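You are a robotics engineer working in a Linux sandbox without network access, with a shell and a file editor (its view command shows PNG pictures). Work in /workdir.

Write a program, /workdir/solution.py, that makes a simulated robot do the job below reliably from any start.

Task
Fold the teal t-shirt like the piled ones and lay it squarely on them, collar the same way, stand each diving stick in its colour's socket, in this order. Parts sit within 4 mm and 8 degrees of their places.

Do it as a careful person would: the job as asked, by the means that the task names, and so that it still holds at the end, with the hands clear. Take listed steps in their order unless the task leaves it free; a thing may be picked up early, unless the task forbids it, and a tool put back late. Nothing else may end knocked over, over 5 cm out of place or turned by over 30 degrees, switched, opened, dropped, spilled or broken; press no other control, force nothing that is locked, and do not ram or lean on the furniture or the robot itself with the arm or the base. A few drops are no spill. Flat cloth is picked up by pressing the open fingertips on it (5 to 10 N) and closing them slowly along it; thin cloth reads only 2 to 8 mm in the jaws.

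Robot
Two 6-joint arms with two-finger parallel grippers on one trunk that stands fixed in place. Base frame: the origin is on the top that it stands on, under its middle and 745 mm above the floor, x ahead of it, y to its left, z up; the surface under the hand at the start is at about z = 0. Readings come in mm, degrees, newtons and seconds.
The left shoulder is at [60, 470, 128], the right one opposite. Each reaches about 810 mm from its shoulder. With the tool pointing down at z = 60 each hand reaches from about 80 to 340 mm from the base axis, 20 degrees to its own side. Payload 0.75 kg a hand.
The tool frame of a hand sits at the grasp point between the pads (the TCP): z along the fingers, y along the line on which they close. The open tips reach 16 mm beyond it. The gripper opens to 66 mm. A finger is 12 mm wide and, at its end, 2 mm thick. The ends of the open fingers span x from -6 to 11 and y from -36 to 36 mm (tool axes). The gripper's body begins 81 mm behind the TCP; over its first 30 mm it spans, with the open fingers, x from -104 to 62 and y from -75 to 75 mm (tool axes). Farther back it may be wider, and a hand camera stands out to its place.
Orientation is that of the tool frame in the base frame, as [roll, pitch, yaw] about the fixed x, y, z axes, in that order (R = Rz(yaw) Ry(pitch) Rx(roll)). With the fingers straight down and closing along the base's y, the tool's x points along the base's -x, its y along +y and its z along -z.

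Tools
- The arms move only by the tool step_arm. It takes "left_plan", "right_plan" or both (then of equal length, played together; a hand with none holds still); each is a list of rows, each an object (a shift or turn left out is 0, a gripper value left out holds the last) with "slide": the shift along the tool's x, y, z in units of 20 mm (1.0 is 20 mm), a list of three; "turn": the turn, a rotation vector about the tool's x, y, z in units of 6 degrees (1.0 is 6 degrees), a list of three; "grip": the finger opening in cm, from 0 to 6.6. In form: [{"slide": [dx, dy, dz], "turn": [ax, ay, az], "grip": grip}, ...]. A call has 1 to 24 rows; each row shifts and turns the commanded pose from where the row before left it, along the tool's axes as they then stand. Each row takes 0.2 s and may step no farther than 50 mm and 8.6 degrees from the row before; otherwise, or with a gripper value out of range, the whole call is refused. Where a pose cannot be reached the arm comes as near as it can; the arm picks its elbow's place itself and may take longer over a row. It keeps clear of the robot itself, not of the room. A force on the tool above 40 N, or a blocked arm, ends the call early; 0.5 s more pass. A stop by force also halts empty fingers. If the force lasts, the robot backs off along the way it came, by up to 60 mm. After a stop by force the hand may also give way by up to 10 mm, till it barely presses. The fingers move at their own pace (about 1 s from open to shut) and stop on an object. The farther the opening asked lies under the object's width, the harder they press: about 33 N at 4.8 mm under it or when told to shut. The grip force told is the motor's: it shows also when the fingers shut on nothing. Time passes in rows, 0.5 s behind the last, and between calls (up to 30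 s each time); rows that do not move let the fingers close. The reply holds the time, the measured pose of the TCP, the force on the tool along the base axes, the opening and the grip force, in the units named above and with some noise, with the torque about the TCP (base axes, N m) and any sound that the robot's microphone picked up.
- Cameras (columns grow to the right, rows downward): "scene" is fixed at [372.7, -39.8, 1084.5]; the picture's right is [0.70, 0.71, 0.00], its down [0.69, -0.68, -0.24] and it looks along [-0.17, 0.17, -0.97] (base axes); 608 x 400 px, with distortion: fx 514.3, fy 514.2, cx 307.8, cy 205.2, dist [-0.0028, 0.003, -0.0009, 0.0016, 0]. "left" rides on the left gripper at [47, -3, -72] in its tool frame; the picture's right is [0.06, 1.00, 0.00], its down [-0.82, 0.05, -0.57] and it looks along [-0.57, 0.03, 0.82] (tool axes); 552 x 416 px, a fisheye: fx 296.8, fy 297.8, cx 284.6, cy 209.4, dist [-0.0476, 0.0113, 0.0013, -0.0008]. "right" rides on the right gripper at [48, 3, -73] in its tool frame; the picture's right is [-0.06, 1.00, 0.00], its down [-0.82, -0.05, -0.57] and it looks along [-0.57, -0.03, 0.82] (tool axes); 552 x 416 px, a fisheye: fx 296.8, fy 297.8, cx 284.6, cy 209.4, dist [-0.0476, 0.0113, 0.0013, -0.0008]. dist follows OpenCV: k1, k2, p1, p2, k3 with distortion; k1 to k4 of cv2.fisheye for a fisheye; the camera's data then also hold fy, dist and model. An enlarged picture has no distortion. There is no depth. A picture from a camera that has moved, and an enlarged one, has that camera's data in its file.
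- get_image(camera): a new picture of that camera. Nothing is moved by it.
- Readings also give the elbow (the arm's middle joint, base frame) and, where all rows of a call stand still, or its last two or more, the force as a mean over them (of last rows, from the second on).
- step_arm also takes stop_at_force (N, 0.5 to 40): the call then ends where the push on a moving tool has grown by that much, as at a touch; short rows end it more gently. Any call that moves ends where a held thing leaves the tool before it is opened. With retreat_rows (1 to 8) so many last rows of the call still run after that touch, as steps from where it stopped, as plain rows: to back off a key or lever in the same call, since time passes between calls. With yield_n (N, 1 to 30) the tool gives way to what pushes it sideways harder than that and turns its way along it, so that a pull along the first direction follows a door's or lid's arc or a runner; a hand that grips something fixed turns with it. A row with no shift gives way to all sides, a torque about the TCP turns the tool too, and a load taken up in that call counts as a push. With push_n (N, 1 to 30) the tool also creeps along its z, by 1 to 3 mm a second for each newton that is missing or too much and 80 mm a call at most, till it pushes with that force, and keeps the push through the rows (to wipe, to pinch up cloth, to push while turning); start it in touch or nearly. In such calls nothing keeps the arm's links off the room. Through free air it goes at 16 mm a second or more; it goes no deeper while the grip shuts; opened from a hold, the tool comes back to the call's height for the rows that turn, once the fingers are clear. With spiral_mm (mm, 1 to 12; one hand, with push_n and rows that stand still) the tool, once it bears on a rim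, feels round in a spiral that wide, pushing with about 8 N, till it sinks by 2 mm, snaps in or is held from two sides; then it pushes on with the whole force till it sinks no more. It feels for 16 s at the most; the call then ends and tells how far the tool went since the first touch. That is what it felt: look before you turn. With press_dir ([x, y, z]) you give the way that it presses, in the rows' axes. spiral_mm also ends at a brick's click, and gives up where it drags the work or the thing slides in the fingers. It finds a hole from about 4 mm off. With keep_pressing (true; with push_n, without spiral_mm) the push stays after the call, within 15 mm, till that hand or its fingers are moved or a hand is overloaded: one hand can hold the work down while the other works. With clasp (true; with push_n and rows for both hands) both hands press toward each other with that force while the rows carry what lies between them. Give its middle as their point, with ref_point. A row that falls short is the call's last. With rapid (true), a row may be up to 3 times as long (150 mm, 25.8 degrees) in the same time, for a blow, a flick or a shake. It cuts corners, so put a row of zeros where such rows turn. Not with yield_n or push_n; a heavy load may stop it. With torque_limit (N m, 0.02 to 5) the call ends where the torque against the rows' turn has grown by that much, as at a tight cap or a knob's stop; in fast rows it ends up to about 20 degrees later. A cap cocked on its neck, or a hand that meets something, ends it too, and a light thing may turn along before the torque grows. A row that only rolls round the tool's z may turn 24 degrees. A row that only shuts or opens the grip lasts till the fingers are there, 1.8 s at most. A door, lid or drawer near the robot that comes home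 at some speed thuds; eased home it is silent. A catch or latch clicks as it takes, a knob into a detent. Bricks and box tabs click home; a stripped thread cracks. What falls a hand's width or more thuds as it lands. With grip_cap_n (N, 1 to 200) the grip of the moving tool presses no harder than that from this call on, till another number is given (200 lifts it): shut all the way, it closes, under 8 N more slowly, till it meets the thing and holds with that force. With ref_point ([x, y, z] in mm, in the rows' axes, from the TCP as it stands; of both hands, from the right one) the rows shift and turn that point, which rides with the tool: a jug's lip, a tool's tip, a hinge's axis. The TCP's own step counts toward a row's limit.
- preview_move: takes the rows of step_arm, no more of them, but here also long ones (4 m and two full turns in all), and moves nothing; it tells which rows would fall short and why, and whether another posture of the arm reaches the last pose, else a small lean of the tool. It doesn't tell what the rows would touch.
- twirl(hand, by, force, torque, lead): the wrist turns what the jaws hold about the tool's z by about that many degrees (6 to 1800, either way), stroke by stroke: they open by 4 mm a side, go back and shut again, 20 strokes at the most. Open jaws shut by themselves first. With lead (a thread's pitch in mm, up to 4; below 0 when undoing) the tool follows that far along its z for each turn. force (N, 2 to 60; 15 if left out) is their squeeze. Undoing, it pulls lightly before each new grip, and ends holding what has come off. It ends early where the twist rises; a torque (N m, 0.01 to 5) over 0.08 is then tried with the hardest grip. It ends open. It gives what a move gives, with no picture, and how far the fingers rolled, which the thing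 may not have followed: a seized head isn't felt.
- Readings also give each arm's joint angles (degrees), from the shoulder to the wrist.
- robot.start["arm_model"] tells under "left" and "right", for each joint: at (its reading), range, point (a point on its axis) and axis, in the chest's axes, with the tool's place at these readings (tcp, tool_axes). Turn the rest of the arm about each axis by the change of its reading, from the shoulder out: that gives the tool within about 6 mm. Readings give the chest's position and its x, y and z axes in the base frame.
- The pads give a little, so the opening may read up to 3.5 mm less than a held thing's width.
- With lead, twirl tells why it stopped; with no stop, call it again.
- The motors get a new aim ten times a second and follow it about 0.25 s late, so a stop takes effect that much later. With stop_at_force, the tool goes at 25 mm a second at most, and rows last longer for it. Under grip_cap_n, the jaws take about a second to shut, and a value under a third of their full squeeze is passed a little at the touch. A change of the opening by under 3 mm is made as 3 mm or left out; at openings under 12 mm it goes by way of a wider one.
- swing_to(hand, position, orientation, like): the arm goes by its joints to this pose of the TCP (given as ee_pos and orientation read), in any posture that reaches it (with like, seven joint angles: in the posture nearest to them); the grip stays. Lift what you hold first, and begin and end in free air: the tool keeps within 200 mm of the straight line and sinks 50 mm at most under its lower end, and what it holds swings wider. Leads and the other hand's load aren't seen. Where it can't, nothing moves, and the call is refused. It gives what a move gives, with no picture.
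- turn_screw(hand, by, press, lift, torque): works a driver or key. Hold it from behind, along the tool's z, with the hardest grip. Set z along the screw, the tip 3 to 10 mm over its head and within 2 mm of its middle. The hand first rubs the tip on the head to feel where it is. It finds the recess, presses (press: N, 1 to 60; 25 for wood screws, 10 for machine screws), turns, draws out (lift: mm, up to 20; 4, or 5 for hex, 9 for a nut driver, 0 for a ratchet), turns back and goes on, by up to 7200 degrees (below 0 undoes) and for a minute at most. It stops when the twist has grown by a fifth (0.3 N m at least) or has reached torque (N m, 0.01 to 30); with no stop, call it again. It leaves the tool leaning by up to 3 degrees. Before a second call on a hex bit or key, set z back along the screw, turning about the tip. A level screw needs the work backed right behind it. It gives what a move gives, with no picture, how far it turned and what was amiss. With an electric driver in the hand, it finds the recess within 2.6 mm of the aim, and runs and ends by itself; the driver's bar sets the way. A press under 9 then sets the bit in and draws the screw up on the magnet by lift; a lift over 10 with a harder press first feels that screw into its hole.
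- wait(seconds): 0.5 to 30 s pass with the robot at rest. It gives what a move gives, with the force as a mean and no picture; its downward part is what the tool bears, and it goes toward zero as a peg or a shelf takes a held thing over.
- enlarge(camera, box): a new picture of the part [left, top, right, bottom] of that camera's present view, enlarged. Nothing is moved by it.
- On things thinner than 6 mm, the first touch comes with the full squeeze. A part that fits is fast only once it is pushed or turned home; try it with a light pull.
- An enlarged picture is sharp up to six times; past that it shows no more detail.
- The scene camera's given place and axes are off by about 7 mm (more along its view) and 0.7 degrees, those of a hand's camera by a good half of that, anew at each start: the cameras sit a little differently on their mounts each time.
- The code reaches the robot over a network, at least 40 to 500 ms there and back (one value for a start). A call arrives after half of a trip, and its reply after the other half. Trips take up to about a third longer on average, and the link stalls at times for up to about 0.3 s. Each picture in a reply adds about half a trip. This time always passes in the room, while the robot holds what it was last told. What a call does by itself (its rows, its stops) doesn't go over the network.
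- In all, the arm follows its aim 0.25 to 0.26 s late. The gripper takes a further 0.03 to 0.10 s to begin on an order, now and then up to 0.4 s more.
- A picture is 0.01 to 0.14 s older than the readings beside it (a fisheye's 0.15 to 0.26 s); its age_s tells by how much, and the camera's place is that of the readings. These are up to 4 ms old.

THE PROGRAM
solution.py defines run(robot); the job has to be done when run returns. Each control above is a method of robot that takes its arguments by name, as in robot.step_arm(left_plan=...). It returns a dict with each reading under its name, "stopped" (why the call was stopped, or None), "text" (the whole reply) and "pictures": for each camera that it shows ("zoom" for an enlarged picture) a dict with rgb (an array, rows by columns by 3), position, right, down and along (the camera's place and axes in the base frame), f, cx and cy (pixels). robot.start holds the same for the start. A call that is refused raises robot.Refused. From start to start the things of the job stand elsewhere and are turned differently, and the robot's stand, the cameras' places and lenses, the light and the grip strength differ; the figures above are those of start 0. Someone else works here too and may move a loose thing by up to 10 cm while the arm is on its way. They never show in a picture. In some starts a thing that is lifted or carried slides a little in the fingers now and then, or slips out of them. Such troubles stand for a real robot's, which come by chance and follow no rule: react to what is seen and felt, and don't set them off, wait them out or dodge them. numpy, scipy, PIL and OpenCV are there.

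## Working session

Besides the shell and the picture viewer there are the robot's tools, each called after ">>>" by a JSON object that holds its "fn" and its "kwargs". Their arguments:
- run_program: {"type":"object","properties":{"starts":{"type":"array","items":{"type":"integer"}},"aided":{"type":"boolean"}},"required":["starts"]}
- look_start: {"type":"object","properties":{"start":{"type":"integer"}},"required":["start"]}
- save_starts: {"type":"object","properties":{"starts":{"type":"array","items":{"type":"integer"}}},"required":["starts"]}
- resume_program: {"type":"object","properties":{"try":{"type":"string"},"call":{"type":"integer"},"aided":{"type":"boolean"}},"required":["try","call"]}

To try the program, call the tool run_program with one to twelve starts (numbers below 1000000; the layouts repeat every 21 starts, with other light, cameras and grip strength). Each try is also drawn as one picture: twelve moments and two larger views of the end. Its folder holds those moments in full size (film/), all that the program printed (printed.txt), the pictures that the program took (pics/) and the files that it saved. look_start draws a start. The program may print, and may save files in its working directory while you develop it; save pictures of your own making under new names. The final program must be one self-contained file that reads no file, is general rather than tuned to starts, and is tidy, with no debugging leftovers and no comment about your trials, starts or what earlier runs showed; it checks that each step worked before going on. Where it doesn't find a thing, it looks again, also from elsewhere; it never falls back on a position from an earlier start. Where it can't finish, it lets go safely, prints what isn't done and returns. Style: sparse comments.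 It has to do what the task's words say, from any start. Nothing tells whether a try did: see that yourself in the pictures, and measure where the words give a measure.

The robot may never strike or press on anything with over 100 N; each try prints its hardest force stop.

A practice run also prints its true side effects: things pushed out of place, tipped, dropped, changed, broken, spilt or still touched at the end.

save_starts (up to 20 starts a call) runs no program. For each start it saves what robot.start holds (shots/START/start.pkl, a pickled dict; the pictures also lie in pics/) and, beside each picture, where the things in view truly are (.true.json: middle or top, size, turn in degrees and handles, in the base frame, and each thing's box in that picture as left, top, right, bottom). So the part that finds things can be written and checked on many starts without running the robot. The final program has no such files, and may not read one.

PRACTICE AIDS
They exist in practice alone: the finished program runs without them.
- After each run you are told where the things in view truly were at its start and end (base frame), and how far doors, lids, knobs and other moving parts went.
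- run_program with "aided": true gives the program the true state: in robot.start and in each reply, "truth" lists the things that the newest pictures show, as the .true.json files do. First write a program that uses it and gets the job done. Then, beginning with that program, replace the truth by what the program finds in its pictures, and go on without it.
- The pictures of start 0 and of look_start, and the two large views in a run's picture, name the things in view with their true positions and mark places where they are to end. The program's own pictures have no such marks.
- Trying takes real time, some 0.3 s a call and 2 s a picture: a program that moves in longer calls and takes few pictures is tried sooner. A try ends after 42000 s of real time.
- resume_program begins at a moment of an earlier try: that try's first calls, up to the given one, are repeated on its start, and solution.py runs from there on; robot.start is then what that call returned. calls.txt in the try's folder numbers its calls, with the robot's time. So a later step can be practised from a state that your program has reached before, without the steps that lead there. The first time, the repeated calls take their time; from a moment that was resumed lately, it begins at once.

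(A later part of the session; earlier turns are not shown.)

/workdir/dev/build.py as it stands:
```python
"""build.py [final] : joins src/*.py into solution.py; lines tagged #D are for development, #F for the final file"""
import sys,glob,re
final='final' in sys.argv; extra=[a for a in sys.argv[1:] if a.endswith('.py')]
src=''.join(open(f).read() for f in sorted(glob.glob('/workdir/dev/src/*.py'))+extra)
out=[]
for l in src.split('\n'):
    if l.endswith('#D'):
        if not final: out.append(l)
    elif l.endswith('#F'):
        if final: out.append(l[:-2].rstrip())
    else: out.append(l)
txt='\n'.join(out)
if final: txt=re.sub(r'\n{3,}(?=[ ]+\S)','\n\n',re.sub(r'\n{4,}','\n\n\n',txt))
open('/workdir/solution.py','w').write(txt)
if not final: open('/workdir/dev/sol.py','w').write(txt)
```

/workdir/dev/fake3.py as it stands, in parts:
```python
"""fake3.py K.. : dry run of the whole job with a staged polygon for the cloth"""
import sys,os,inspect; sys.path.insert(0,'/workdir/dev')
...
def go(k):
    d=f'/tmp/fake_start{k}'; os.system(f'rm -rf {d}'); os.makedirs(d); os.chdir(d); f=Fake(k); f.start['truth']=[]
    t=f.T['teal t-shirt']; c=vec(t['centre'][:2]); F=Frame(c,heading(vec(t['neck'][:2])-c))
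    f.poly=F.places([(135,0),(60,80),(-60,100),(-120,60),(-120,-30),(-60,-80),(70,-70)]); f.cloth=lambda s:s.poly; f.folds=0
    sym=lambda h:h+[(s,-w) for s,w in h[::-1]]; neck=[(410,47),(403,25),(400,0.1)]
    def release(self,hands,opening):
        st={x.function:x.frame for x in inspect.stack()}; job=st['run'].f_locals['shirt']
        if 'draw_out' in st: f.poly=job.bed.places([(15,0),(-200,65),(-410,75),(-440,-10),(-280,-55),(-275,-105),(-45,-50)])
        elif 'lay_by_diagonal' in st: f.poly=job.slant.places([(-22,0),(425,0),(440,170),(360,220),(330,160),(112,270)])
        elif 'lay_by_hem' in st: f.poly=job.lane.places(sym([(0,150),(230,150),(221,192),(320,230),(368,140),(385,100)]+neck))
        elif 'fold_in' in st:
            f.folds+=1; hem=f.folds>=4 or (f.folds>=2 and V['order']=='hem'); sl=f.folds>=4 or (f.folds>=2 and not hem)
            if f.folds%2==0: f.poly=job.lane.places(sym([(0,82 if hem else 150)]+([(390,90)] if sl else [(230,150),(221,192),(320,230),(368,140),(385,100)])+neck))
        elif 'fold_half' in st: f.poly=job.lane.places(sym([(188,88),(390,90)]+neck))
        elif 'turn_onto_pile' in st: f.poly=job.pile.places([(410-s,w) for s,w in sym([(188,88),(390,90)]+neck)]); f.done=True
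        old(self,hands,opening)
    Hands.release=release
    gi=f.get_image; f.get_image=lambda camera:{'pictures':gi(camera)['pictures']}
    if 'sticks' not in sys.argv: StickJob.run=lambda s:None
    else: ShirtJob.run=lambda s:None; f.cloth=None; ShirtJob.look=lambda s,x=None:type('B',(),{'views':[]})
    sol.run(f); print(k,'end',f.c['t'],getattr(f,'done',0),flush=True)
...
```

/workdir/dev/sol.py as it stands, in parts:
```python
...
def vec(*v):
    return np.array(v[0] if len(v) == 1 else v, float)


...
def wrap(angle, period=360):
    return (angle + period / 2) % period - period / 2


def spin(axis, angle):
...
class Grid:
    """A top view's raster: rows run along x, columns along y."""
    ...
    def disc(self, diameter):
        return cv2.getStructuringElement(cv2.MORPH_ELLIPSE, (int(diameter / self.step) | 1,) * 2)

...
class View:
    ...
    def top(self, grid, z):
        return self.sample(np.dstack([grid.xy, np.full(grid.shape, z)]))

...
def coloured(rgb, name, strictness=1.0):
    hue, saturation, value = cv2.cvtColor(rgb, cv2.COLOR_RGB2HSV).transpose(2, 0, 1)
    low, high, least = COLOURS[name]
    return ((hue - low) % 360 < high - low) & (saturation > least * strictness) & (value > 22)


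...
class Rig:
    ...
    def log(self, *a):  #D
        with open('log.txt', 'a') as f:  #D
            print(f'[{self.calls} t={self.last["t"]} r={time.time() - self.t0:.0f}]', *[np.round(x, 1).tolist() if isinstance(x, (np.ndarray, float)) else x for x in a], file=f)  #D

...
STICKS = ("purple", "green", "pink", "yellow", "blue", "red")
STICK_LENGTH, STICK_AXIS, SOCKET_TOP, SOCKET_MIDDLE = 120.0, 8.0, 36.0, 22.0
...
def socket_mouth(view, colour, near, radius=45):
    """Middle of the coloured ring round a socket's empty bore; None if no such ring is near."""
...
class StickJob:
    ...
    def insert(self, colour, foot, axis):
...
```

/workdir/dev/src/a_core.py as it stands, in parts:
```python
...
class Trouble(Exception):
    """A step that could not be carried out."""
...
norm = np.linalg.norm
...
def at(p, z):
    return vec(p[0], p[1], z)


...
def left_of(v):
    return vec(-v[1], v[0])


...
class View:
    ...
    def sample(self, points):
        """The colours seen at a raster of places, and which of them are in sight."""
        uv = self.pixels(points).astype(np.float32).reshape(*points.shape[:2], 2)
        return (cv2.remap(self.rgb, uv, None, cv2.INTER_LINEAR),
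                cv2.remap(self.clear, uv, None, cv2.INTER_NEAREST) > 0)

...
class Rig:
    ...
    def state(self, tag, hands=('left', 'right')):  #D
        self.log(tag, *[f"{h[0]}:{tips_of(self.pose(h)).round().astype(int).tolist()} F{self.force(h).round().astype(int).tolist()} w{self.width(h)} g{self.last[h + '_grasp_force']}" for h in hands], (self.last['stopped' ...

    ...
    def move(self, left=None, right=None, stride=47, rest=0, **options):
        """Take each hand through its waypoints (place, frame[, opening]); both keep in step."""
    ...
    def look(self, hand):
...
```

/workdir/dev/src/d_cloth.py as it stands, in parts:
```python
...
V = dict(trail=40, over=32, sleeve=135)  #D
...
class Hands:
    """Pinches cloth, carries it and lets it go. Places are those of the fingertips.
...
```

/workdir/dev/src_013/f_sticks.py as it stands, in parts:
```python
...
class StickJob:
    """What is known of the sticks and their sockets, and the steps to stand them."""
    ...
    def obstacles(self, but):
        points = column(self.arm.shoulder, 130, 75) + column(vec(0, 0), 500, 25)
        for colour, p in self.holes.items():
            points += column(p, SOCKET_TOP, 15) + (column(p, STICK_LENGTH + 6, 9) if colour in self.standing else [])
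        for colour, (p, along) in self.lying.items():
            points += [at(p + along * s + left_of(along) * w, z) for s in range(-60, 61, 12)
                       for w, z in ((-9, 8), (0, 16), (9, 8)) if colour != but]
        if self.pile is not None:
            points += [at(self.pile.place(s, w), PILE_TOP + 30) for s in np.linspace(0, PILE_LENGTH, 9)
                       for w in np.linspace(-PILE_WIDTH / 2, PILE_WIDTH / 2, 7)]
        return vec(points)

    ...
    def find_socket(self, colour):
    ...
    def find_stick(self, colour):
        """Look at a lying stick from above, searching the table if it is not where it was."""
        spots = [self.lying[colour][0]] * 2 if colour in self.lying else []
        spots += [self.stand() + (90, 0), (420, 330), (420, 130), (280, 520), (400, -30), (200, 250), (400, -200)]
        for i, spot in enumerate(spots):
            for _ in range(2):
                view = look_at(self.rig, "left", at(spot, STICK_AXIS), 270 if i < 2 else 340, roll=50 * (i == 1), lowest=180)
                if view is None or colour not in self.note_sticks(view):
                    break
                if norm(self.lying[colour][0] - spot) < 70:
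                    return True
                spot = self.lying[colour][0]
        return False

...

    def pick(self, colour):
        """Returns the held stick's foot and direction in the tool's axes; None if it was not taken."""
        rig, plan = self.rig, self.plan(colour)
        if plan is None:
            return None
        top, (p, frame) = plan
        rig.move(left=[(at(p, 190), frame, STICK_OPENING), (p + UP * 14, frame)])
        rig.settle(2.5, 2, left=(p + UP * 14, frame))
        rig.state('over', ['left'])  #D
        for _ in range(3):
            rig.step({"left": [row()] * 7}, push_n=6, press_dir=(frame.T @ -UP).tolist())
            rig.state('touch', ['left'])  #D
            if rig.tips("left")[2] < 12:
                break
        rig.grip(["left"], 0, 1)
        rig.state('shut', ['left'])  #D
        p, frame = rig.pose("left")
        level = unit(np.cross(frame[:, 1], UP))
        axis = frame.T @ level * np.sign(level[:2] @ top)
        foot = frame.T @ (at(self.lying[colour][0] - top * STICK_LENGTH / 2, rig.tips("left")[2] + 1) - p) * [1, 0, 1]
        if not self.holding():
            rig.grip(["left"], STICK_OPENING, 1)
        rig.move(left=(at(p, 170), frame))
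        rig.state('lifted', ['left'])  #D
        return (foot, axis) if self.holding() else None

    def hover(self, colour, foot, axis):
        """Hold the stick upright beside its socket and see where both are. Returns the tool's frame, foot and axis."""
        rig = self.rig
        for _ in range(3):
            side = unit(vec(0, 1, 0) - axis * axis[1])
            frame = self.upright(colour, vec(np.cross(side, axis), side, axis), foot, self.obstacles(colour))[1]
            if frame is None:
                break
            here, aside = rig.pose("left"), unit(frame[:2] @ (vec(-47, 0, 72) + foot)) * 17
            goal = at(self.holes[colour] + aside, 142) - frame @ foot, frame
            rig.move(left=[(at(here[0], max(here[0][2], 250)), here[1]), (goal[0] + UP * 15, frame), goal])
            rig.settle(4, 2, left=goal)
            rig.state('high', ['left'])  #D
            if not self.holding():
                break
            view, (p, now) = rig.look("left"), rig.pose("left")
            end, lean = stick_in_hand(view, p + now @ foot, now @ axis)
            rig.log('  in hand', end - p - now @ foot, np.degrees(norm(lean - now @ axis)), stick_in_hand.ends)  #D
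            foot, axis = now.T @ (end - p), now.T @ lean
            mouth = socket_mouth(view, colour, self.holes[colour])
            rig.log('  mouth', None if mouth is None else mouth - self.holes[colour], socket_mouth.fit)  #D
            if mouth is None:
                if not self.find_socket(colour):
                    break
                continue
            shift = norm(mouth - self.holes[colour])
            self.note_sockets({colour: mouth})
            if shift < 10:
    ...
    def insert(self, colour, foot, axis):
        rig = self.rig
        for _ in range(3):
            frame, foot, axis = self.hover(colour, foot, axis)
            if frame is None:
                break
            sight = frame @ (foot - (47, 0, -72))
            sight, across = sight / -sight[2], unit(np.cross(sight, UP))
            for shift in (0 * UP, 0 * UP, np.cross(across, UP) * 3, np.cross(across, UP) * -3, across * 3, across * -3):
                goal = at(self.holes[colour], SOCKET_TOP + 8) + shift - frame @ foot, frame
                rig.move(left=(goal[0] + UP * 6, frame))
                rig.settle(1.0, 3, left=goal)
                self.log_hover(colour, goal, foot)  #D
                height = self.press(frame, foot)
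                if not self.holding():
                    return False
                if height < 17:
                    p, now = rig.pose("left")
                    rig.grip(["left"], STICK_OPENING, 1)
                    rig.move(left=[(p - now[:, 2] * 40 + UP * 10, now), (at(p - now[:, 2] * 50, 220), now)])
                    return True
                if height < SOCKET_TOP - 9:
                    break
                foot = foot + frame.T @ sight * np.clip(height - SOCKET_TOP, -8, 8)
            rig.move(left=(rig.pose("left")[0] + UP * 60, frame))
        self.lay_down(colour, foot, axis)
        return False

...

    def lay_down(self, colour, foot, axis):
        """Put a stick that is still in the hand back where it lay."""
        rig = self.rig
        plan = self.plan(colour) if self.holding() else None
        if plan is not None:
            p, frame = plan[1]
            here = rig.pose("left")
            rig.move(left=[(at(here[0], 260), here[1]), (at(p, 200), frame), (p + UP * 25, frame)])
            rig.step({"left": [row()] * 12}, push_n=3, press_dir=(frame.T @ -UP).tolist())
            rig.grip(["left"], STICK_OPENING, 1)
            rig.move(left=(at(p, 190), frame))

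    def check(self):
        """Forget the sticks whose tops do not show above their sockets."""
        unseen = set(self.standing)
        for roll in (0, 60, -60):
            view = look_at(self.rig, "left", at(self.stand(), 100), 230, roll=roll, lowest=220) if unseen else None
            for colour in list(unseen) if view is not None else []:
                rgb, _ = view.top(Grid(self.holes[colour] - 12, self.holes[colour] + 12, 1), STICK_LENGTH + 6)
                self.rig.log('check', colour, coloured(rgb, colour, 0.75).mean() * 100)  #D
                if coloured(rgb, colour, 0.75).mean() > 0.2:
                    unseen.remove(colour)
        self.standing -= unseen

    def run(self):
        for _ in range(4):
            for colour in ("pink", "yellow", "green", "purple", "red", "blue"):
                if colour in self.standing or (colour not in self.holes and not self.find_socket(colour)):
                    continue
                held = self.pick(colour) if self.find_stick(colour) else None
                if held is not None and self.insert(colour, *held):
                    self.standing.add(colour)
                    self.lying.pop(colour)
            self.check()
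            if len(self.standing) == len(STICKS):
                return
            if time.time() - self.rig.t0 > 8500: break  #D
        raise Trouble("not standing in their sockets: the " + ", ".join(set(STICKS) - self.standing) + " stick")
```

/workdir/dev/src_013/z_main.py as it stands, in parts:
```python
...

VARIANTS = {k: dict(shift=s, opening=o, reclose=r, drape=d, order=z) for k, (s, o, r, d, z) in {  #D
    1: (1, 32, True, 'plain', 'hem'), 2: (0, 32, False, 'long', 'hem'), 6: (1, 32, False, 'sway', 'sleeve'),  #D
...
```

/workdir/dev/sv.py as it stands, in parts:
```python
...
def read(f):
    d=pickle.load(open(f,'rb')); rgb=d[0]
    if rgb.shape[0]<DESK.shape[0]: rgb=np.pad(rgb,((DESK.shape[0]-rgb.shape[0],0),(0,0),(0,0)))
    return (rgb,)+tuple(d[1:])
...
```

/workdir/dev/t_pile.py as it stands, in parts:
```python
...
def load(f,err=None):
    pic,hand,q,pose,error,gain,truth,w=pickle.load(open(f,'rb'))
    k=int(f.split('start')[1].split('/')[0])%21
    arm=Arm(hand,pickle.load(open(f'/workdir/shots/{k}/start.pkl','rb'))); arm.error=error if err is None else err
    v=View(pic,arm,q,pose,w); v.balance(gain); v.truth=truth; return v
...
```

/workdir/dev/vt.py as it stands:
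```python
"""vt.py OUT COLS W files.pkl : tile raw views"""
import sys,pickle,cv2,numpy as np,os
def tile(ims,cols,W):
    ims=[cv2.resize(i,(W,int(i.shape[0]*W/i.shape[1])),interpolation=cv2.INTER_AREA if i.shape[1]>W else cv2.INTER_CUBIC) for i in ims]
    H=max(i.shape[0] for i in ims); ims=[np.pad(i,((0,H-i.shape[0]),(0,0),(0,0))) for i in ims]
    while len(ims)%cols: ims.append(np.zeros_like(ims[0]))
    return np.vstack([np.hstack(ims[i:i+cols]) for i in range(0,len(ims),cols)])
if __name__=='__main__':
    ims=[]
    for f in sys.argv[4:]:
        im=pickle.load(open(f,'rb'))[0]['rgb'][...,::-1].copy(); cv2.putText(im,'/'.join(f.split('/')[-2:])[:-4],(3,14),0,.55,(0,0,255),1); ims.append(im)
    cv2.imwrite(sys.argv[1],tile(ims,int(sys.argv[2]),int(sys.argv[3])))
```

```bash
cd /workdir/dev; ls -la src; grep -n "def reaches\|def unlock\|def face_up\|def spot\|def square_up" src/*.py; cd ../runs; grep -h "in hand" 013_start*/log.txt | sed 's/.*in hand//' | awk '{print $NF, $(NF-1)}' | sort | uniq -c; grep -h "in hand" 013_start*/log.txt | sed 's/.*in hand//' | python -c "
import sys,re,numpy as np
r=[[float(x) for x in re.findall(r'-?[\d.]+',l)] for l in sys.stdin]
r=np.array(r); d=np.linalg.norm(r[:,:3],axis=1); print(len(r),np.sort(d).round(1)[-25:],np.sort(r[:,3])[-25:])"
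```

```text
total 112
drwxr-xr-x 2 agent agent  4096 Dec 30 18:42 .
drwxr-xr-x 6 agent agent  4096 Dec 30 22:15 ..
-rw-r--r-- 1 agent agent 22004 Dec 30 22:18 a_core.py
-rw-r--r-- 1 agent agent  6723 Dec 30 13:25 b_marks.py
-rw-r--r-- 1 agent agent 10958 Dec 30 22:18 c_sight.py
-rw-r--r-- 1 agent agent  9053 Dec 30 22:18 d_cloth.py
-rw-r--r-- 1 agent agent 22099 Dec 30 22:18 e_shirt.py
-rw-r--r-- 1 agent agent 16565 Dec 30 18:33 f_sticks.py
-rw-r--r-- 1 agent agent  1861 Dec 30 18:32 z_main.py
src/a_core.py:215:    def reaches(self, pose):
src/a_core.py:437:    def unlock(self, hand):
src/c_sight.py:165:def face_up(shirt):
src/d_cloth.py:29:    def spot(self, shirt, edge, depth):
src/e_shirt.py:342:    def square_up(self):
     17 True] [False,
     50 True] [True,
67 [ 2.7  2.7  2.8  2.9  2.9  2.9  2.9  3.   3.2  3.3  3.3  3.3  3.4  3.5
  3.6  3.7  3.7  4.   4.5  4.6  4.7  4.7  5.5  8.2 11.6] [0.7 0.8 0.8 0.8 0.8 0.8 0.8 0.9 0.9 0.9 0.9 0.9 1.  1.  1.1 1.1 1.1 1.2
 1.3 1.6 1.8 1.9 2.4 3.5 6.1]
```

```bash
cd /workdir/runs; for d in 013_start*; do awk -v d=$d '/\] plan [a-z]+ \[/{c=$5} /in hand/{print d, c, $0}' $d/log.txt; done | grep "False" | sed 's/013_start//; s/t=.*in hand//' | cut -c1-90; cat ../dev/t_stick.py | head -40
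```

```text
66 pink [196  [-0.1, 0.1, -4.5] 0.7 [False, True]
66 red [274  [-0.1, 0.2, -0.9] 0.3 [False, True]
69 purple [282  [0.2, 0.8, -1.9] 0.6 [False, True]
69 blue [321  [-0.3, 0.3, -0.8] 0.4 [False, True]
72 pink [223  [0.1, -0.6, 0.1] 0.4 [False, True]
72 red [301  [0.3, -0.6, 0.8] 0.5 [False, True]
73 red [277  [0.0, -0.1, -1.5] 0.4 [False, True]
75 pink [263  [0.0, -0.3, -1.1] 0.4 [False, True]
77 red [290  [0.1, -0.1, 0.6] 0.2 [False, True]
77 blue [311  [0.1, 0.0, -2.4] 0.5 [False, True]
79 pink [213  [0.1, -0.4, 0.4] 0.3 [False, True]
81 pink [197  [0.0, -0.1, -1.2] 0.3 [False, True]
81 red [270  [0.1, -0.1, -0.6] 0.2 [False, True]
81 yellow [320  [0.3, -0.1, 0.3] 0.3 [False, True]
82 pink [185  [-0.5, 0.8, 1.4] 0.7 [False, True]
82 red [266  [-0.1, 0.1, -0.6] 0.2 [False, True]
82 blue [284  [0.1, -0.0, -0.3] 0.1 [False, True]
import sys,glob,pickle,re; sys.path.insert(0,'/workdir/dev')
from sol import *
from vt import tile
from t_pile import load
SOCK={'purple':(-50,-25),'green':(-50,25),'pink':(0,-25),'yellow':(0,25),'blue':(50,-25),'red':(50,25)}
ims=[]
for k,hi,lo,c in [(27,53,56,'yellow'),(27,59,64,'yellow'),(27,77,82,'green'),(27,94,99,'purple'),(27,111,116,'red'),(12,68,71,'purple')]:
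    d=f'/workdir/runs/011_start{k}/'; vh,vl=load(d+f'v{hi:03d}.pkl'),load(d+f'v{lo:03d}.pkl')
    tool=lambda v,f:v.arm.shifted(pickle.load(open(d+f'v{f:03d}.pkl','rb'))[3],v.q,v.arm.error[:6])
    th,tl=tool(vh,hi),tool(vl,lo)
    L=open(d+'log.txt').read(); hole=vec(eval(re.search(rf'\[{lo} .*true .*\}} (\[.*\])',L)[1]))
    rel=tl[1].T@(at(hole,46)-tl[0]); ax=tl[1].T@UP
    foot,axis=stick_in_hand(vh,th[0]+th[1]@rel,th[1]@ax); m=socket_mouth(vh,c,hole)
    f2=tl[0]+tl[1]@th[1].T@(foot-th[0])
    T=vl.truth; st=T['diving stick stand']; S=vec(st['centre'][:2])+spin('z',wrap(st['yaw'],90))[:2,:2]@SOCK[c]; t=T[c+' diving stick']
    print(k,c,'fit',round(socket_mouth.fit,2),stick_in_hand.ends,'mouth-hole',None if m is None else (m-hole).round(1),'est',(f2[:2]-m).round(1),round(f2[2],1),'true',(t['centre'][:2]-S).round(1),t['foot_top_z'][0],'tilt',np.degrees(np.arccos((tl[1]@th[1].T@axis)[2])).round(1),t['tilt'],'cam dir',unit((vl.pose()[0]-f2)[:2]).round(1),st['yaw'])
    g=Grid(hole-45,hole+45,0.5); im=np.clip(vh.top(g,36)[0]*1.2,0,255).astype(np.uint8)[...,::-1].copy()
    im=cv2.resize(im,None,fx=2,fy=2); cv2.circle(im,tuple(map(int,g.pixels(m)*2)),44,(255,255,255),1); ims.append(im)
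    parts=[]
    for rgb,mask in stick_in_hand.dbg:
        a=np.clip(rgb*1.2,0,255).astype(np.uint8)[...,::-1].copy(); cv2.drawContours(a,cv2.findContours(mask.astype(np.uint8),0,1)[0],-1,(255,255,255)); parts.append(a)
    ims.append(np.hstack(parts))
cv2.imwrite('/workdir/dev/t.png',tile(ims[::2]+ims[1::2],6,300))
```

```bash
cd /workdir/dev; python build.py; cat > t_chk.py <<'EOF'
import sys,glob,re; sys.path.insert(0,'/workdir/dev')
from sol import *
from t_pile import load
SOCK={'purple':(-50,-25),'green':(-50,25),'pink':(0,-25),'yellow':(0,25),'blue':(50,-25),'red':(50,25)}
for d in sorted(glob.glob('/workdir/runs/013_start*')):
    calls=sorted({int(m) for m in re.findall(r'\[(\d+) [^\]]*\] check',open(d+'/log.txt').read())})
    for n in calls[:3]:
        v=load(f'{d}/v{n:03d}.pkl'); T=v.truth; st=T['diving stick stand']; out=[]
        # holes as the program would have them: true place plus the calibration's common offset
        for c in SOCK:
            S=vec(st['centre'][:2])+spin('z',wrap(st['yaw'],90))[:2,:2]@SOCK[c]+(-1,-2); t=T[c+' diving stick']; up=abs(t['centre'][2]-66)<4
            g=Grid(S-14,S+14,1); m=coloured(v.top(g,126)[0],c,0.75).astype(np.float32); k=g.disc(10).astype(np.float32)
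            best=cv2.filter2D(m,-1,k/k.sum())[5:-5,5:-5].max(); socket_mouth(v,c,S,22)
            out.append(f"{'U' if up else '-'}{best:.2f}/{socket_mouth.fit:.2f}")
        print(d[-2:],n,*out)
EOF
python t_chk.py
```

```text
65 389 U1.00/0.23 U1.00/0.24 U1.00/0.16 U1.00/0.16 U1.00/0.41 U1.00/0.21
66 316 U1.00/0.38 U1.00/0.15 -0.52/0.49 U1.00/0.14 U1.00/0.38 U1.00/0.24
66 318 U1.00/0.21 U1.00/0.16 -0.37/0.65 U1.00/0.14 U1.00/0.35 U1.00/0.21
66 320 U1.00/0.26 U1.00/0.14 -0.60/0.63 U1.00/0.15 U1.00/0.46 U1.00/0.20
69 332 U1.00/0.48 U1.00/0.17 -0.69/0.68 U1.00/0.13 U1.00/0.28 U1.00/0.40
69 356 U1.00/0.39 U1.00/0.19 U1.00/0.14 U1.00/0.16 U1.00/0.41 U1.00/0.47
72 335 U1.00/0.23 U1.00/0.41 U1.00/0.16 U1.00/0.15 U1.00/0.52 U1.00/0.22
73 306 U1.00/0.20 U1.00/0.20 U1.00/0.38 U1.00/0.15 U1.00/0.51 U1.00/0.15
75 384 U1.00/0.20 U1.00/0.50 U1.00/0.16 U1.00/0.17 -0.53/0.65 U1.00/0.18
75 408 U1.00/0.40 U1.00/0.39 U1.00/0.18 U1.00/0.16 U1.00/0.33 U1.00/0.30
77 320 U1.00/0.22 U1.00/0.22 U1.00/0.27 U1.00/0.17 U1.00/0.63 U1.00/0.18
79 368 -0.39/0.79 U1.00/0.36 U1.00/0.19 U1.00/0.18 U1.00/0.21 U1.00/0.18
79 370 -0.17/0.83 U1.00/0.15 U1.00/0.18 U1.00/0.14 U1.00/0.50 U1.00/0.17
79 372 -0.38/0.76 U1.00/0.15 U1.00/0.19 U1.00/0.22 U1.00/0.29 U1.00/0.17
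80 311 U1.00/0.23 -0.00/0.52 U1.00/0.15 U1.00/0.23 U1.00/0.43 U1.00/0.20
80 339 U1.00/0.19 U1.00/0.23 U1.00/0.21 U1.00/0.14 U1.00/0.47 U1.00/0.29
81 309 U1.00/0.22 U1.00/0.19 U1.00/0.16 -0.52/0.77 U1.00/0.34 U1.00/0.40
81 331 U1.00/0.24 U1.00/0.43 U1.00/0.19 U1.00/0.17 U1.00/0.45 U1.00/0.35
82 294 U1.00/0.17 U1.00/0.24 U1.00/0.14 U1.00/0.32 U1.00/0.55 U1.00/0.26
```

```bash
cd /workdir/dev; python - <<'EOF'
p='src/f_sticks.py'; s=open(p).read()
s=s.replace("PILE_TOP + 30) for s","PILE_TOP + 45) for s")
s=s.replace('''    def pick(self, colour):
        """Returns the held stick's foot and direction in the tool's axes; None if it was not taken."""''','''    def still_there(self, colour, top):
        """Whether the end of the stick that is about to be grasped shows where it was seen."""
        view, end = self.rig.look("left"), self.lying[colour][0] + top * STICK_LENGTH / 2
        shares = []
        for ahead, heights in ((0, (5, 8, 11)), (22, (0, 2, 4))):
            rgb, seen = view.sample(vec([[at(end + top * ahead + left_of(top) * w, z) for w in range(-4, 5, 2)] for z in heights]))
            shares.append((coloured(rgb, colour, 0.75) & seen).mean())
        self.rig.log('  there', colour, vec(shares) * 100)  #D
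        return shares[0] > 0.4 > shares[1]

    def pick(self, colour, wary):
        """Returns the held stick's foot and direction in the tool's axes; None if it was not taken."""''')
s=s.replace('''        rig.state('over', ['left'])  #D
''','''        rig.state('over', ['left'])  #D
        if wary and not self.still_there(colour, top):
            rig.move(left=(at(p, 170), frame))
            return None
''')
s=s.replace('''            foot, axis = now.T @ (end - p), now.T @ lean
''','''            if norm(end - p - now @ foot) > 7.5 or np.degrees(norm(lean - now @ axis)) > 3.2:
                break
            foot, axis = now.T @ (end - p), now.T @ lean
''')
s=s.replace('''        """Hold the stick upright beside its socket and see where both are. Returns the tool's frame, foot and axis."""''','''        """Hold the stick upright beside its socket and see where both are.

        Returns the tool's frame and the stick's foot and axis; no frame if the stick has slid or the socket is lost.
        """''')
s=s.replace('''                rgb, _ = view.top(Grid(self.holes[colour] - 12, self.holes[colour] + 12, 1), STICK_LENGTH + 6)
                self.rig.log('check', colour, coloured(rgb, colour, 0.75).mean() * 100)  #D
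                if coloured(rgb, colour, 0.75).mean() > 0.2:
                    unseen.remove(colour)
''','''                grid = Grid(self.holes[colour] - 14, self.holes[colour] + 14, 1)
                mask, disc = coloured(view.top(grid, STICK_LENGTH + 6)[0], colour, 0.75), grid.disc(10)
                cover = cv2.filter2D(mask.astype(np.float32), -1, disc / disc.sum())[5:-5, 5:-5].max()
                self.rig.log('check', colour, float(cover) * 100)  #D
                if cover > 0.9:
                    unseen.remove(colour)
''')
a=s.index("    def run(self):")
s=s[:a]+'''    def stand_up(self, colour):
        for tries_left in (2, 1, 0):
            if not (colour in self.holes or self.find_socket(colour)) or not self.find_stick(colour):
                return
            held = self.pick(colour, wary=tries_left > 0)
            if held is not None and self.insert(colour, *held):
                self.standing.add(colour)
                self.lying.pop(colour)
                return

    def run(self):
        for _ in range(3):
            for colour in ("pink", "yellow", "green", "purple", "red", "blue"):
                if colour not in self.standing:
                    self.stand_up(colour)
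            self.check()
            if len(self.standing) == len(STICKS):
                return
            if time.time() - self.rig.t0 > 8500: break  #D
        raise Trouble("not standing in their sockets: the " + ", ".join(set(STICKS) - self.standing) + " stick")
'''
s=s.replace("(400, -30), (200, 250), (400, -200)]","(400, -30), (200, 250), (200, 130),\n                  (130, 330), (400, -200)]")
s=s.replace("    def lay_down(self, colour, foot, axis):","    def lay_down(self, colour):").replace("self.lay_down(colour, foot, axis)","self.lay_down(colour)")
open(p,'w').write(s)
p='src/z_main.py'; s=open(p).read()
a=s.index("VARIANTS = {")
s=s[:a]+'''VARIANTS = {k: dict(trail=t, over=o, sleeve=z) for k, (t, o, z) in {  #D
    0: (40, 32, 135), 3: (0, 32, 135), 4: (40, 26, 135), 5: (0, 26, 110), 7: (40, 38, 110), 10: (40, 32, 110),  #D
    11: (0, 38, 135), 12: (40, 26, 110), 13: (40, 32, 150), 14: (0, 32, 150), 17: (40, 32, 135), 20: (0, 32, 110)}.items()}  #D
'''
open(p,'w').write(s)
p='fake3.py'; s=open(p).read()
s=s.replace("hem=f.folds>=4 or (f.folds>=2 and V['order']=='hem'); sl=f.folds>=4 or (f.folds>=2 and not hem)","hem=f.folds>=2; sl=f.folds>=4")
s=s.replace("neck=[(410,47),(403,25),(400,0.1)]","neck=[(401,60),(410,49),(402,35),(395,20),(393,0.1)]").replace("(368,140),(385,100)]","(357,150)]").replace("(390,90)","(387,88)").replace("(188,88)","(178,92)")
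s=s.replace("elif 'turn_onto_pile' in st","elif 'lay_on_pile' in st")
s=s.replace("    Hands.release=release\n","    Hands.release=release; sol.face_up=lambda s:getattr(f,'done',False); StickJob.still_there=lambda *a:True\n")
open(p,'w').write(s)
EOF
grep -n "pick_shirt\|look_at(rig" ../runs/013_start79/log.txt | head -2; python build.py; (python fake3.py 0 1 2 3 4 5 6 7 8 9 10 > /tmp/f1.txt 2>&1 &  python fake3.py 11 12 13 14 15 16 17 18 19 20 > /tmp/f2.txt 2>&1; wait); cat /tmp/f1.txt /tmp/f2.txt | cut -c1-150 | head -80
```

```text
  jump left [ 43.  36.  37.  11.  10. -13.] [ 42.  41.  34.  91.   3. -91.]
  jump left [ 42.  41.  34.  91.   3. -90.] [ 41.  40.  35.  40.  10. -41.]
Not done (t-shirt): the t-shirt could not be spread out
0 end 582.9 True
  jump left [ 42.  40.  33.  24.   9. -20.] [ 38.  41.  32.  65.  12. -66.]
  jump left [ 42.  40.  33.  24.   9. -20.] [ 38.  41.  32.  65.  12. -66.]
  jump left [ 42.  40.  33.  24.   9. -20.] [ 38.  41.  32.  65.  12. -66.]
  jump left [ 42.  40.  33.  24.   9. -20.] [ 38.  41.  32.  65.  12. -66.]
  jump left [ 42.  40.  33.  24.   9. -20.] [ 38.  41.  32.  65.  12. -66.]
  jump left [ 42.  40.  33.  24.   9. -20.] [ 38.  41.  32.  65.  12. -66.]
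  jump left [ 42.  40.  33.  24.   9. -20.] [ 38.  41.  32.  65.  12. -66.]
  jump left [ 42.  40.  33.  24.   9. -20.] [ 38.  41.  32.  65.  12. -66.]
  jump left [ 42.  40.  33.  24.   9. -20.] [ 38.  41.  32.  65.  12. -66.]
Not done (t-shirt): the t-shirt could not be spread out
1 end 1069.8 True
Not done (t-shirt): the t-shirt could not be spread out
2 end 1172.3 True
Not done (t-shirt): the t-shirt could not be spread out
3 end 1055.6 True
  jump left [44. 36. 40.  5.  6.  0.] [ 42.  42.  34.  88.   3. -88.]
  jump left [ 42.  42.  34.  88.   3. -87.] [ 41.  40.  35.  37.  10. -38.]
Not done (t-shirt): the t-shirt could not be spread out
4 end 588.5 True
Not done (t-shirt): the t-shirt could not be spread out
5 end 1048.4 True
Not done (t-shirt): the t-shirt could not be spread out
6 end 1024.6 True
  hands near 11 [248. 330. 281.] [283. 112. 226.]
  hands near 11 [248. 330. 281.] [283. 112. 226.]
  hands near 11 [248. 330. 281.] [283. 112. 226.]
  hands near 11 [248. 330. 281.] [283. 112. 226.]
  hands near 11 [248. 330. 281.] [283. 112. 226.]
  hands near 11 [248. 330. 281.] [283. 112. 226.]
  hands near 11 [248. 330. 281.] [283. 112. 226.]
  hands near 11 [248. 330. 281.] [283. 112. 226.]
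  hands near 11 [248. 330. 281.] [283. 112. 226.]
  hands near 11 [248. 330. 281.] [283. 112. 226.]
  hands near 11 [248. 330. 281.] [283. 112. 226.]
  hands near 11 [248. 330. 281.] [283. 112. 226.]
  hands near 11 [248. 330. 281.] [283. 112. 226.]
  hands near 11 [248. 330. 281.] [283. 112. 226.]
  hands near 11 [248. 330. 281.] [283. 112. 226.]
Not done (t-shirt): the t-shirt could not be spread out
7 end 581.8 True
Not done (t-shirt): the t-shirt could not be spread out
8 end 1009.2 True
Not done (t-shirt): the t-shirt could not be spread out
9 end 1023.1 True
Not done (t-shirt): the t-shirt could not be spread out
10 end 1134.9 True
EXC AttributeError("'Fake' object has no attribute 'swing_to'") [('move', 415), ('unlock', 444)]
Traceback (most recent call last):
  File "/workdir/dev/fake3.py", line 28, in <module>
    for k in [int(a) for a in sys.argv[1:] if a.isdigit()]: go(k)
                                                            ~~^^^
  File "/workdir/dev/fake3.py", line 25, in go
    sol.run(f); print(k,'end',f.c['t'],getattr(f,'done',0),flush=True)
    ~~~~~~~^^^
  File "/workdir/dev/sol.py", line 1731, in run
    stand_clear(rig)
    ~~~~~~~~~~~^^^^^
  File "/workdir/dev/sol.py", line 1712, in stand_clear
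    rig.move(**{hand: [(at(p, max(p[2], 240)), frame), park(rig, hand)]})
    ~~~~~~~~^^^^^^^^^^^^^^^^^^^^^^^^^^^^^^^^^^^^^^^^^^^^^^^^^^^^^^^^^^^^^
  File "/workdir/dev/sol.py", line 415, in move
    self.unlock(hand)
    ~~~~~~~~~~~^^^^^^
  File "/workdir/dev/sol.py", line 444, in unlock
    self.last = self.robot.swing_to(hand=hand, position=place.tolist(), like=np.insert(q, 2, 0).tolist(),
                ^^^^^^^^^^^^^^^^^^^
AttributeError: 'Fake' object has no attribute 'swing_to'
```

```bash
cd /tmp; grep -v "want\|shut\|hover\|survey\|carried\|TRUE\|oblique\|pile \[" fake_start3/log.txt | cut -c1-210 | sed -n 4,52p; echo; tail -12 fake_start11/log.txt | cut -c1-200;  grep -v "want\|shut\|hover\|survey\|TRUE" fake_start11/log.txt | grep -B8 -m1 UNLOCK | cut -c1-200
```

```text
[45 t=62.3 r=13] bed [360.0, -160.0] 90.0 [58, 138, 67, 72, 152, 41, 46, 45]
[45 t=62.3 r=13] slant [290.0, -410.0] 60.0 [68, 80, 121, 114, 124, 102, 63, 54, 39, 43, 48, 69]
[45 t=62.3 r=13] DRAW OUT [362.8, -469.3] -78.1 lead None collar 4.485615 [0, 0]
[58 t=85.3 r=13] DIAGONAL [362.5, -149.0] [364.7, -596.9] 404.0
[58 t=85.3 r=14]   plan left cost 13.0 dips [50, 50, 46, 51, 56, 62, 62, 68, 68, 68, 68, 68, 68, 68, 68, 62, 56] trail 0.0
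[58 t=85.3 r=15]   plan right cost 4.6 dips [90, 90, 90, 90, 90, 90, 90, 90, 90, 90, 90, 90, 90, 90, 90, 90, 90] trail 0.0
[69 t=107.0 r=15]    goal [492.0, -60.1, 25.0] [290.0, -410.0, 25.0] off [-0.0, -0.0, -0.0] [0.0, -0.0, 0.0]
[78 t=117.4 r=15] collar None 5.9359484 square 34.2 area 83052.0
[78 t=117.4 r=15] HEM [113.3, -178.0] [280.8, -424.3] 297.8 half 137.9
[78 t=117.4 r=16]   plan left cost 52.9 dips [62, 62, 62, 62, 56, 50, 44, 38, 30, 19, 5, 5, 5, 4, 4, 19, 28, 35, 44, 50, 56, 62, 62, 62, 62, 62] trail 0.0
[78 t=117.4 r=17]   plan right cost 39.9 dips [90, 90, 90, 90, 90, 90, 90, 70, 70, 50, 30, 30, 10, 10, 28, 29, 29, 49, 68, 70, 90, 90, 90, 90, 90, 90] trail 0.0
[90 t=145.0 r=17]    goal [137.4, -184.8, 22.0] [236.2, -442.3, 22.0] off [0.0, 0.0, -0.0] [-0.0, 0.0, -0.0]
[101 t=160.1 r=18] collar (array([ 552.62629101, -172.17774631]), 21.0873471384507, np.float64(407.77342756534915), np.float64(20.975177669571934)) 1.4211107 square 21.1 area 129652.0
[101 t=160.1 r=18]   body [169.9, -319.2] 21.0 reach [11.9, 41.9, 17.5] face up False
[101 t=160.1 r=18] FOLD 1 at 12.0 137.0 line 75.9 free 48.1
[101 t=160.1 r=18]   plan right cost 0.1 dips [90, 90, 90, 90, 90] trail 0
[107 t=168.6 r=18]    goal [176.7, -286.7, 24.0] off [0.0, 0.0, 5.0]
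[109 t=170.8 r=18] FOLD -1 at 12.3 -138.4 line -76.1 free 49.4
[109 t=170.8 r=18]   plan right cost 0.5 dips [80, 80, 80, 80, 80] trail 0
[115 t=178.9 r=18]    goal [196.3, -337.7, 24.0] off [-0.0, -0.0, 5.0]
[121 t=184.5 r=19]   follow [410.1, -3.0] -1.1 1.5156052
[121 t=184.5 r=19]   sides [(89, -88), (102, -101), (116, -116), (128, -129), (142, -142), (202, -202), (219, -219), (212, -213), (119, -118)] s 0.7 408.6
[121 t=184.5 r=19] FOLD 1 at 284.4 207.8 line 85.0 free 109.8
[121 t=184.5 r=19]   plan right cost 3.3 dips [80, 90, 90, 90, 90, 90, 90, 90] trail 0
[127 t=197.0 r=19]    goal [445.4, -243.1, 24.0] off [0.0, 0.0, 5.0]
[129 t=199.2 r=19] FOLD -1 at 293.9 -205.1 line -85.0 free 107.1
[129 t=199.2 r=19]   plan right cost 0.2 dips [90, 90, 90, 90, 90, 90, 90, 90] trail 0
[135 t=211.7 r=19]    goal [437.5, -195.9, 24.0] off [-0.0, -0.0, 5.0]
[141 t=217.7 r=19]   follow [409.9, 5.6] 1.2 1.8279248
[141 t=217.7 r=19]   sides [(84, -79), (85, -79), (86, -80), (85, -81), (86, -82), (87, -83), (88, -83), (89, -84), (90, -84)] s -0.2 408.8
[141 t=217.7 r=19] HALF [13.3, 13.9] [65.3, -69.9] to [317.7, 317.1]
[141 t=217.7 r=20]   plan left cost 11.7 dips [44, 44, 44, 44, 44, 44, 50, 50, 50] trail 0
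[141 t=217.7 r=20]   plan right cost 7.4 dips [55, 70, 70, 80, 80, 80, 80, 80, 80] trail 0
[151 t=235.5 r=20]    goal [441.3, -139.7, 31.6] [489.3, -266.1, 31.6] off [-0.0, 0.0, 5.0] [-0.0, 0.0, 5.0]
[156 t=244.1 r=20]   follow [409.9, -3.4] -0.0 1.5145049
[156 t=244.1 r=20]   sides [(87, -94), (87, -93), (86, -92), (85, -91), (84, -90)] s 178.2 408.2
[162 t=252.1 r=21] TRANSFER size 229.9 179.3 angle 0.0 bias [0.0, 0.0]
[162 t=252.1 r=21]   grips [16.6, 17.1] [73.8, -75.3] free [196.9, 196.4]
[162 t=252.1 r=21]   plan left cost 18.2 dips [56, 50, 50, 44, 38, 30, 30, 38, 50, 56, 62, 70, 70, 70, 70, 70, 70, 70, 70, 70, 70, 70] trail 0
[162 t=252.1 r=22]   plan right cost 7.1 dips [80, 80, 80, 80, 80, 80, 80, 80, 80, 80, 80, 80, 80, 62, 62, 62, 68, 68, 68, 68, 68, 68] trail 0
[174 t=276.1 r=22]    goal [289.3, 161.9, 66.0] [299.7, 13.2, 66.0] off [-0.0, -0.0, -0.0] [0.0, -0.0, 0.0]
[180 t=285.2 r=23] RESULT size [202.2, 160.8] overhang far,left,near,right [-15.6, 3.3, -11.0, -31.6] angle 0.5 collar [-9.5, -5.1] 2.7287884 face True
[185 t=292.7 r=23] DRAW OUT [114.8, 137.1] 161.0 lead [103.1, 123.3] collar 3.5700226 [1, 1]
[188 t=299.1 r=23]    nudged right [167.5, 112.7, 189.7] [167.5, 112.7, 189.7] 8.0
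[188 t=299.1 r=23]    nudged right [179.2, 104.8, 229.7] [179.2, 104.8, 229.7] 12.0
[189 t=300.2 r=23] UPSET the shirt has been moved
[201 t=317.3 r=23] DRAW OUT [322.7, 29.3] -35.2 lead None collar 3.5700226 [0, 0]
[206 t=325.7 r=23]    nudged right [322.7, 29.3, 200.0] [322.7, 29.3, 200.0] 12.0
[214 t=340.7 r=24] DIAGONAL [362.5, -149.0] [364.7, -596.9] 404.0

  File "/workdir/dev/sol.py", line 587, in calibrate
    rig.move(right=park(rig, "right"))
    ~~~~~~~~^^^^^^^^^^^^^^^^^^^^^^^^^^
  File "/workdir/dev/sol.py", line 415, in move
    self.unlock(hand)
    ~~~~~~~~~~~^^^^^^
  File "/workdir/dev/sol.py", line 444, in unlock
    self.last = self.robot.swing_to(hand=hand, position=place.tolist(), like=np.insert(q, 2, 0).tolist(),
                ^^^^^^^^^^^^^^^^^^^
AttributeError: 'Fake' object has no attribute 'swing_to'

[0 t=0.0 r=0] UNLOCK right [64.1, 49.7, 11.4, 0.0, 120.3, 63.9]
[0 t=0.0 r=0] {'trail': 0, 'over': 38, 'sleeve': 135}
[0 t=0.0 r=0] UNLOCK right [64.1, 49.7, 11.4, 0.0, 120.3, 63.9]
```

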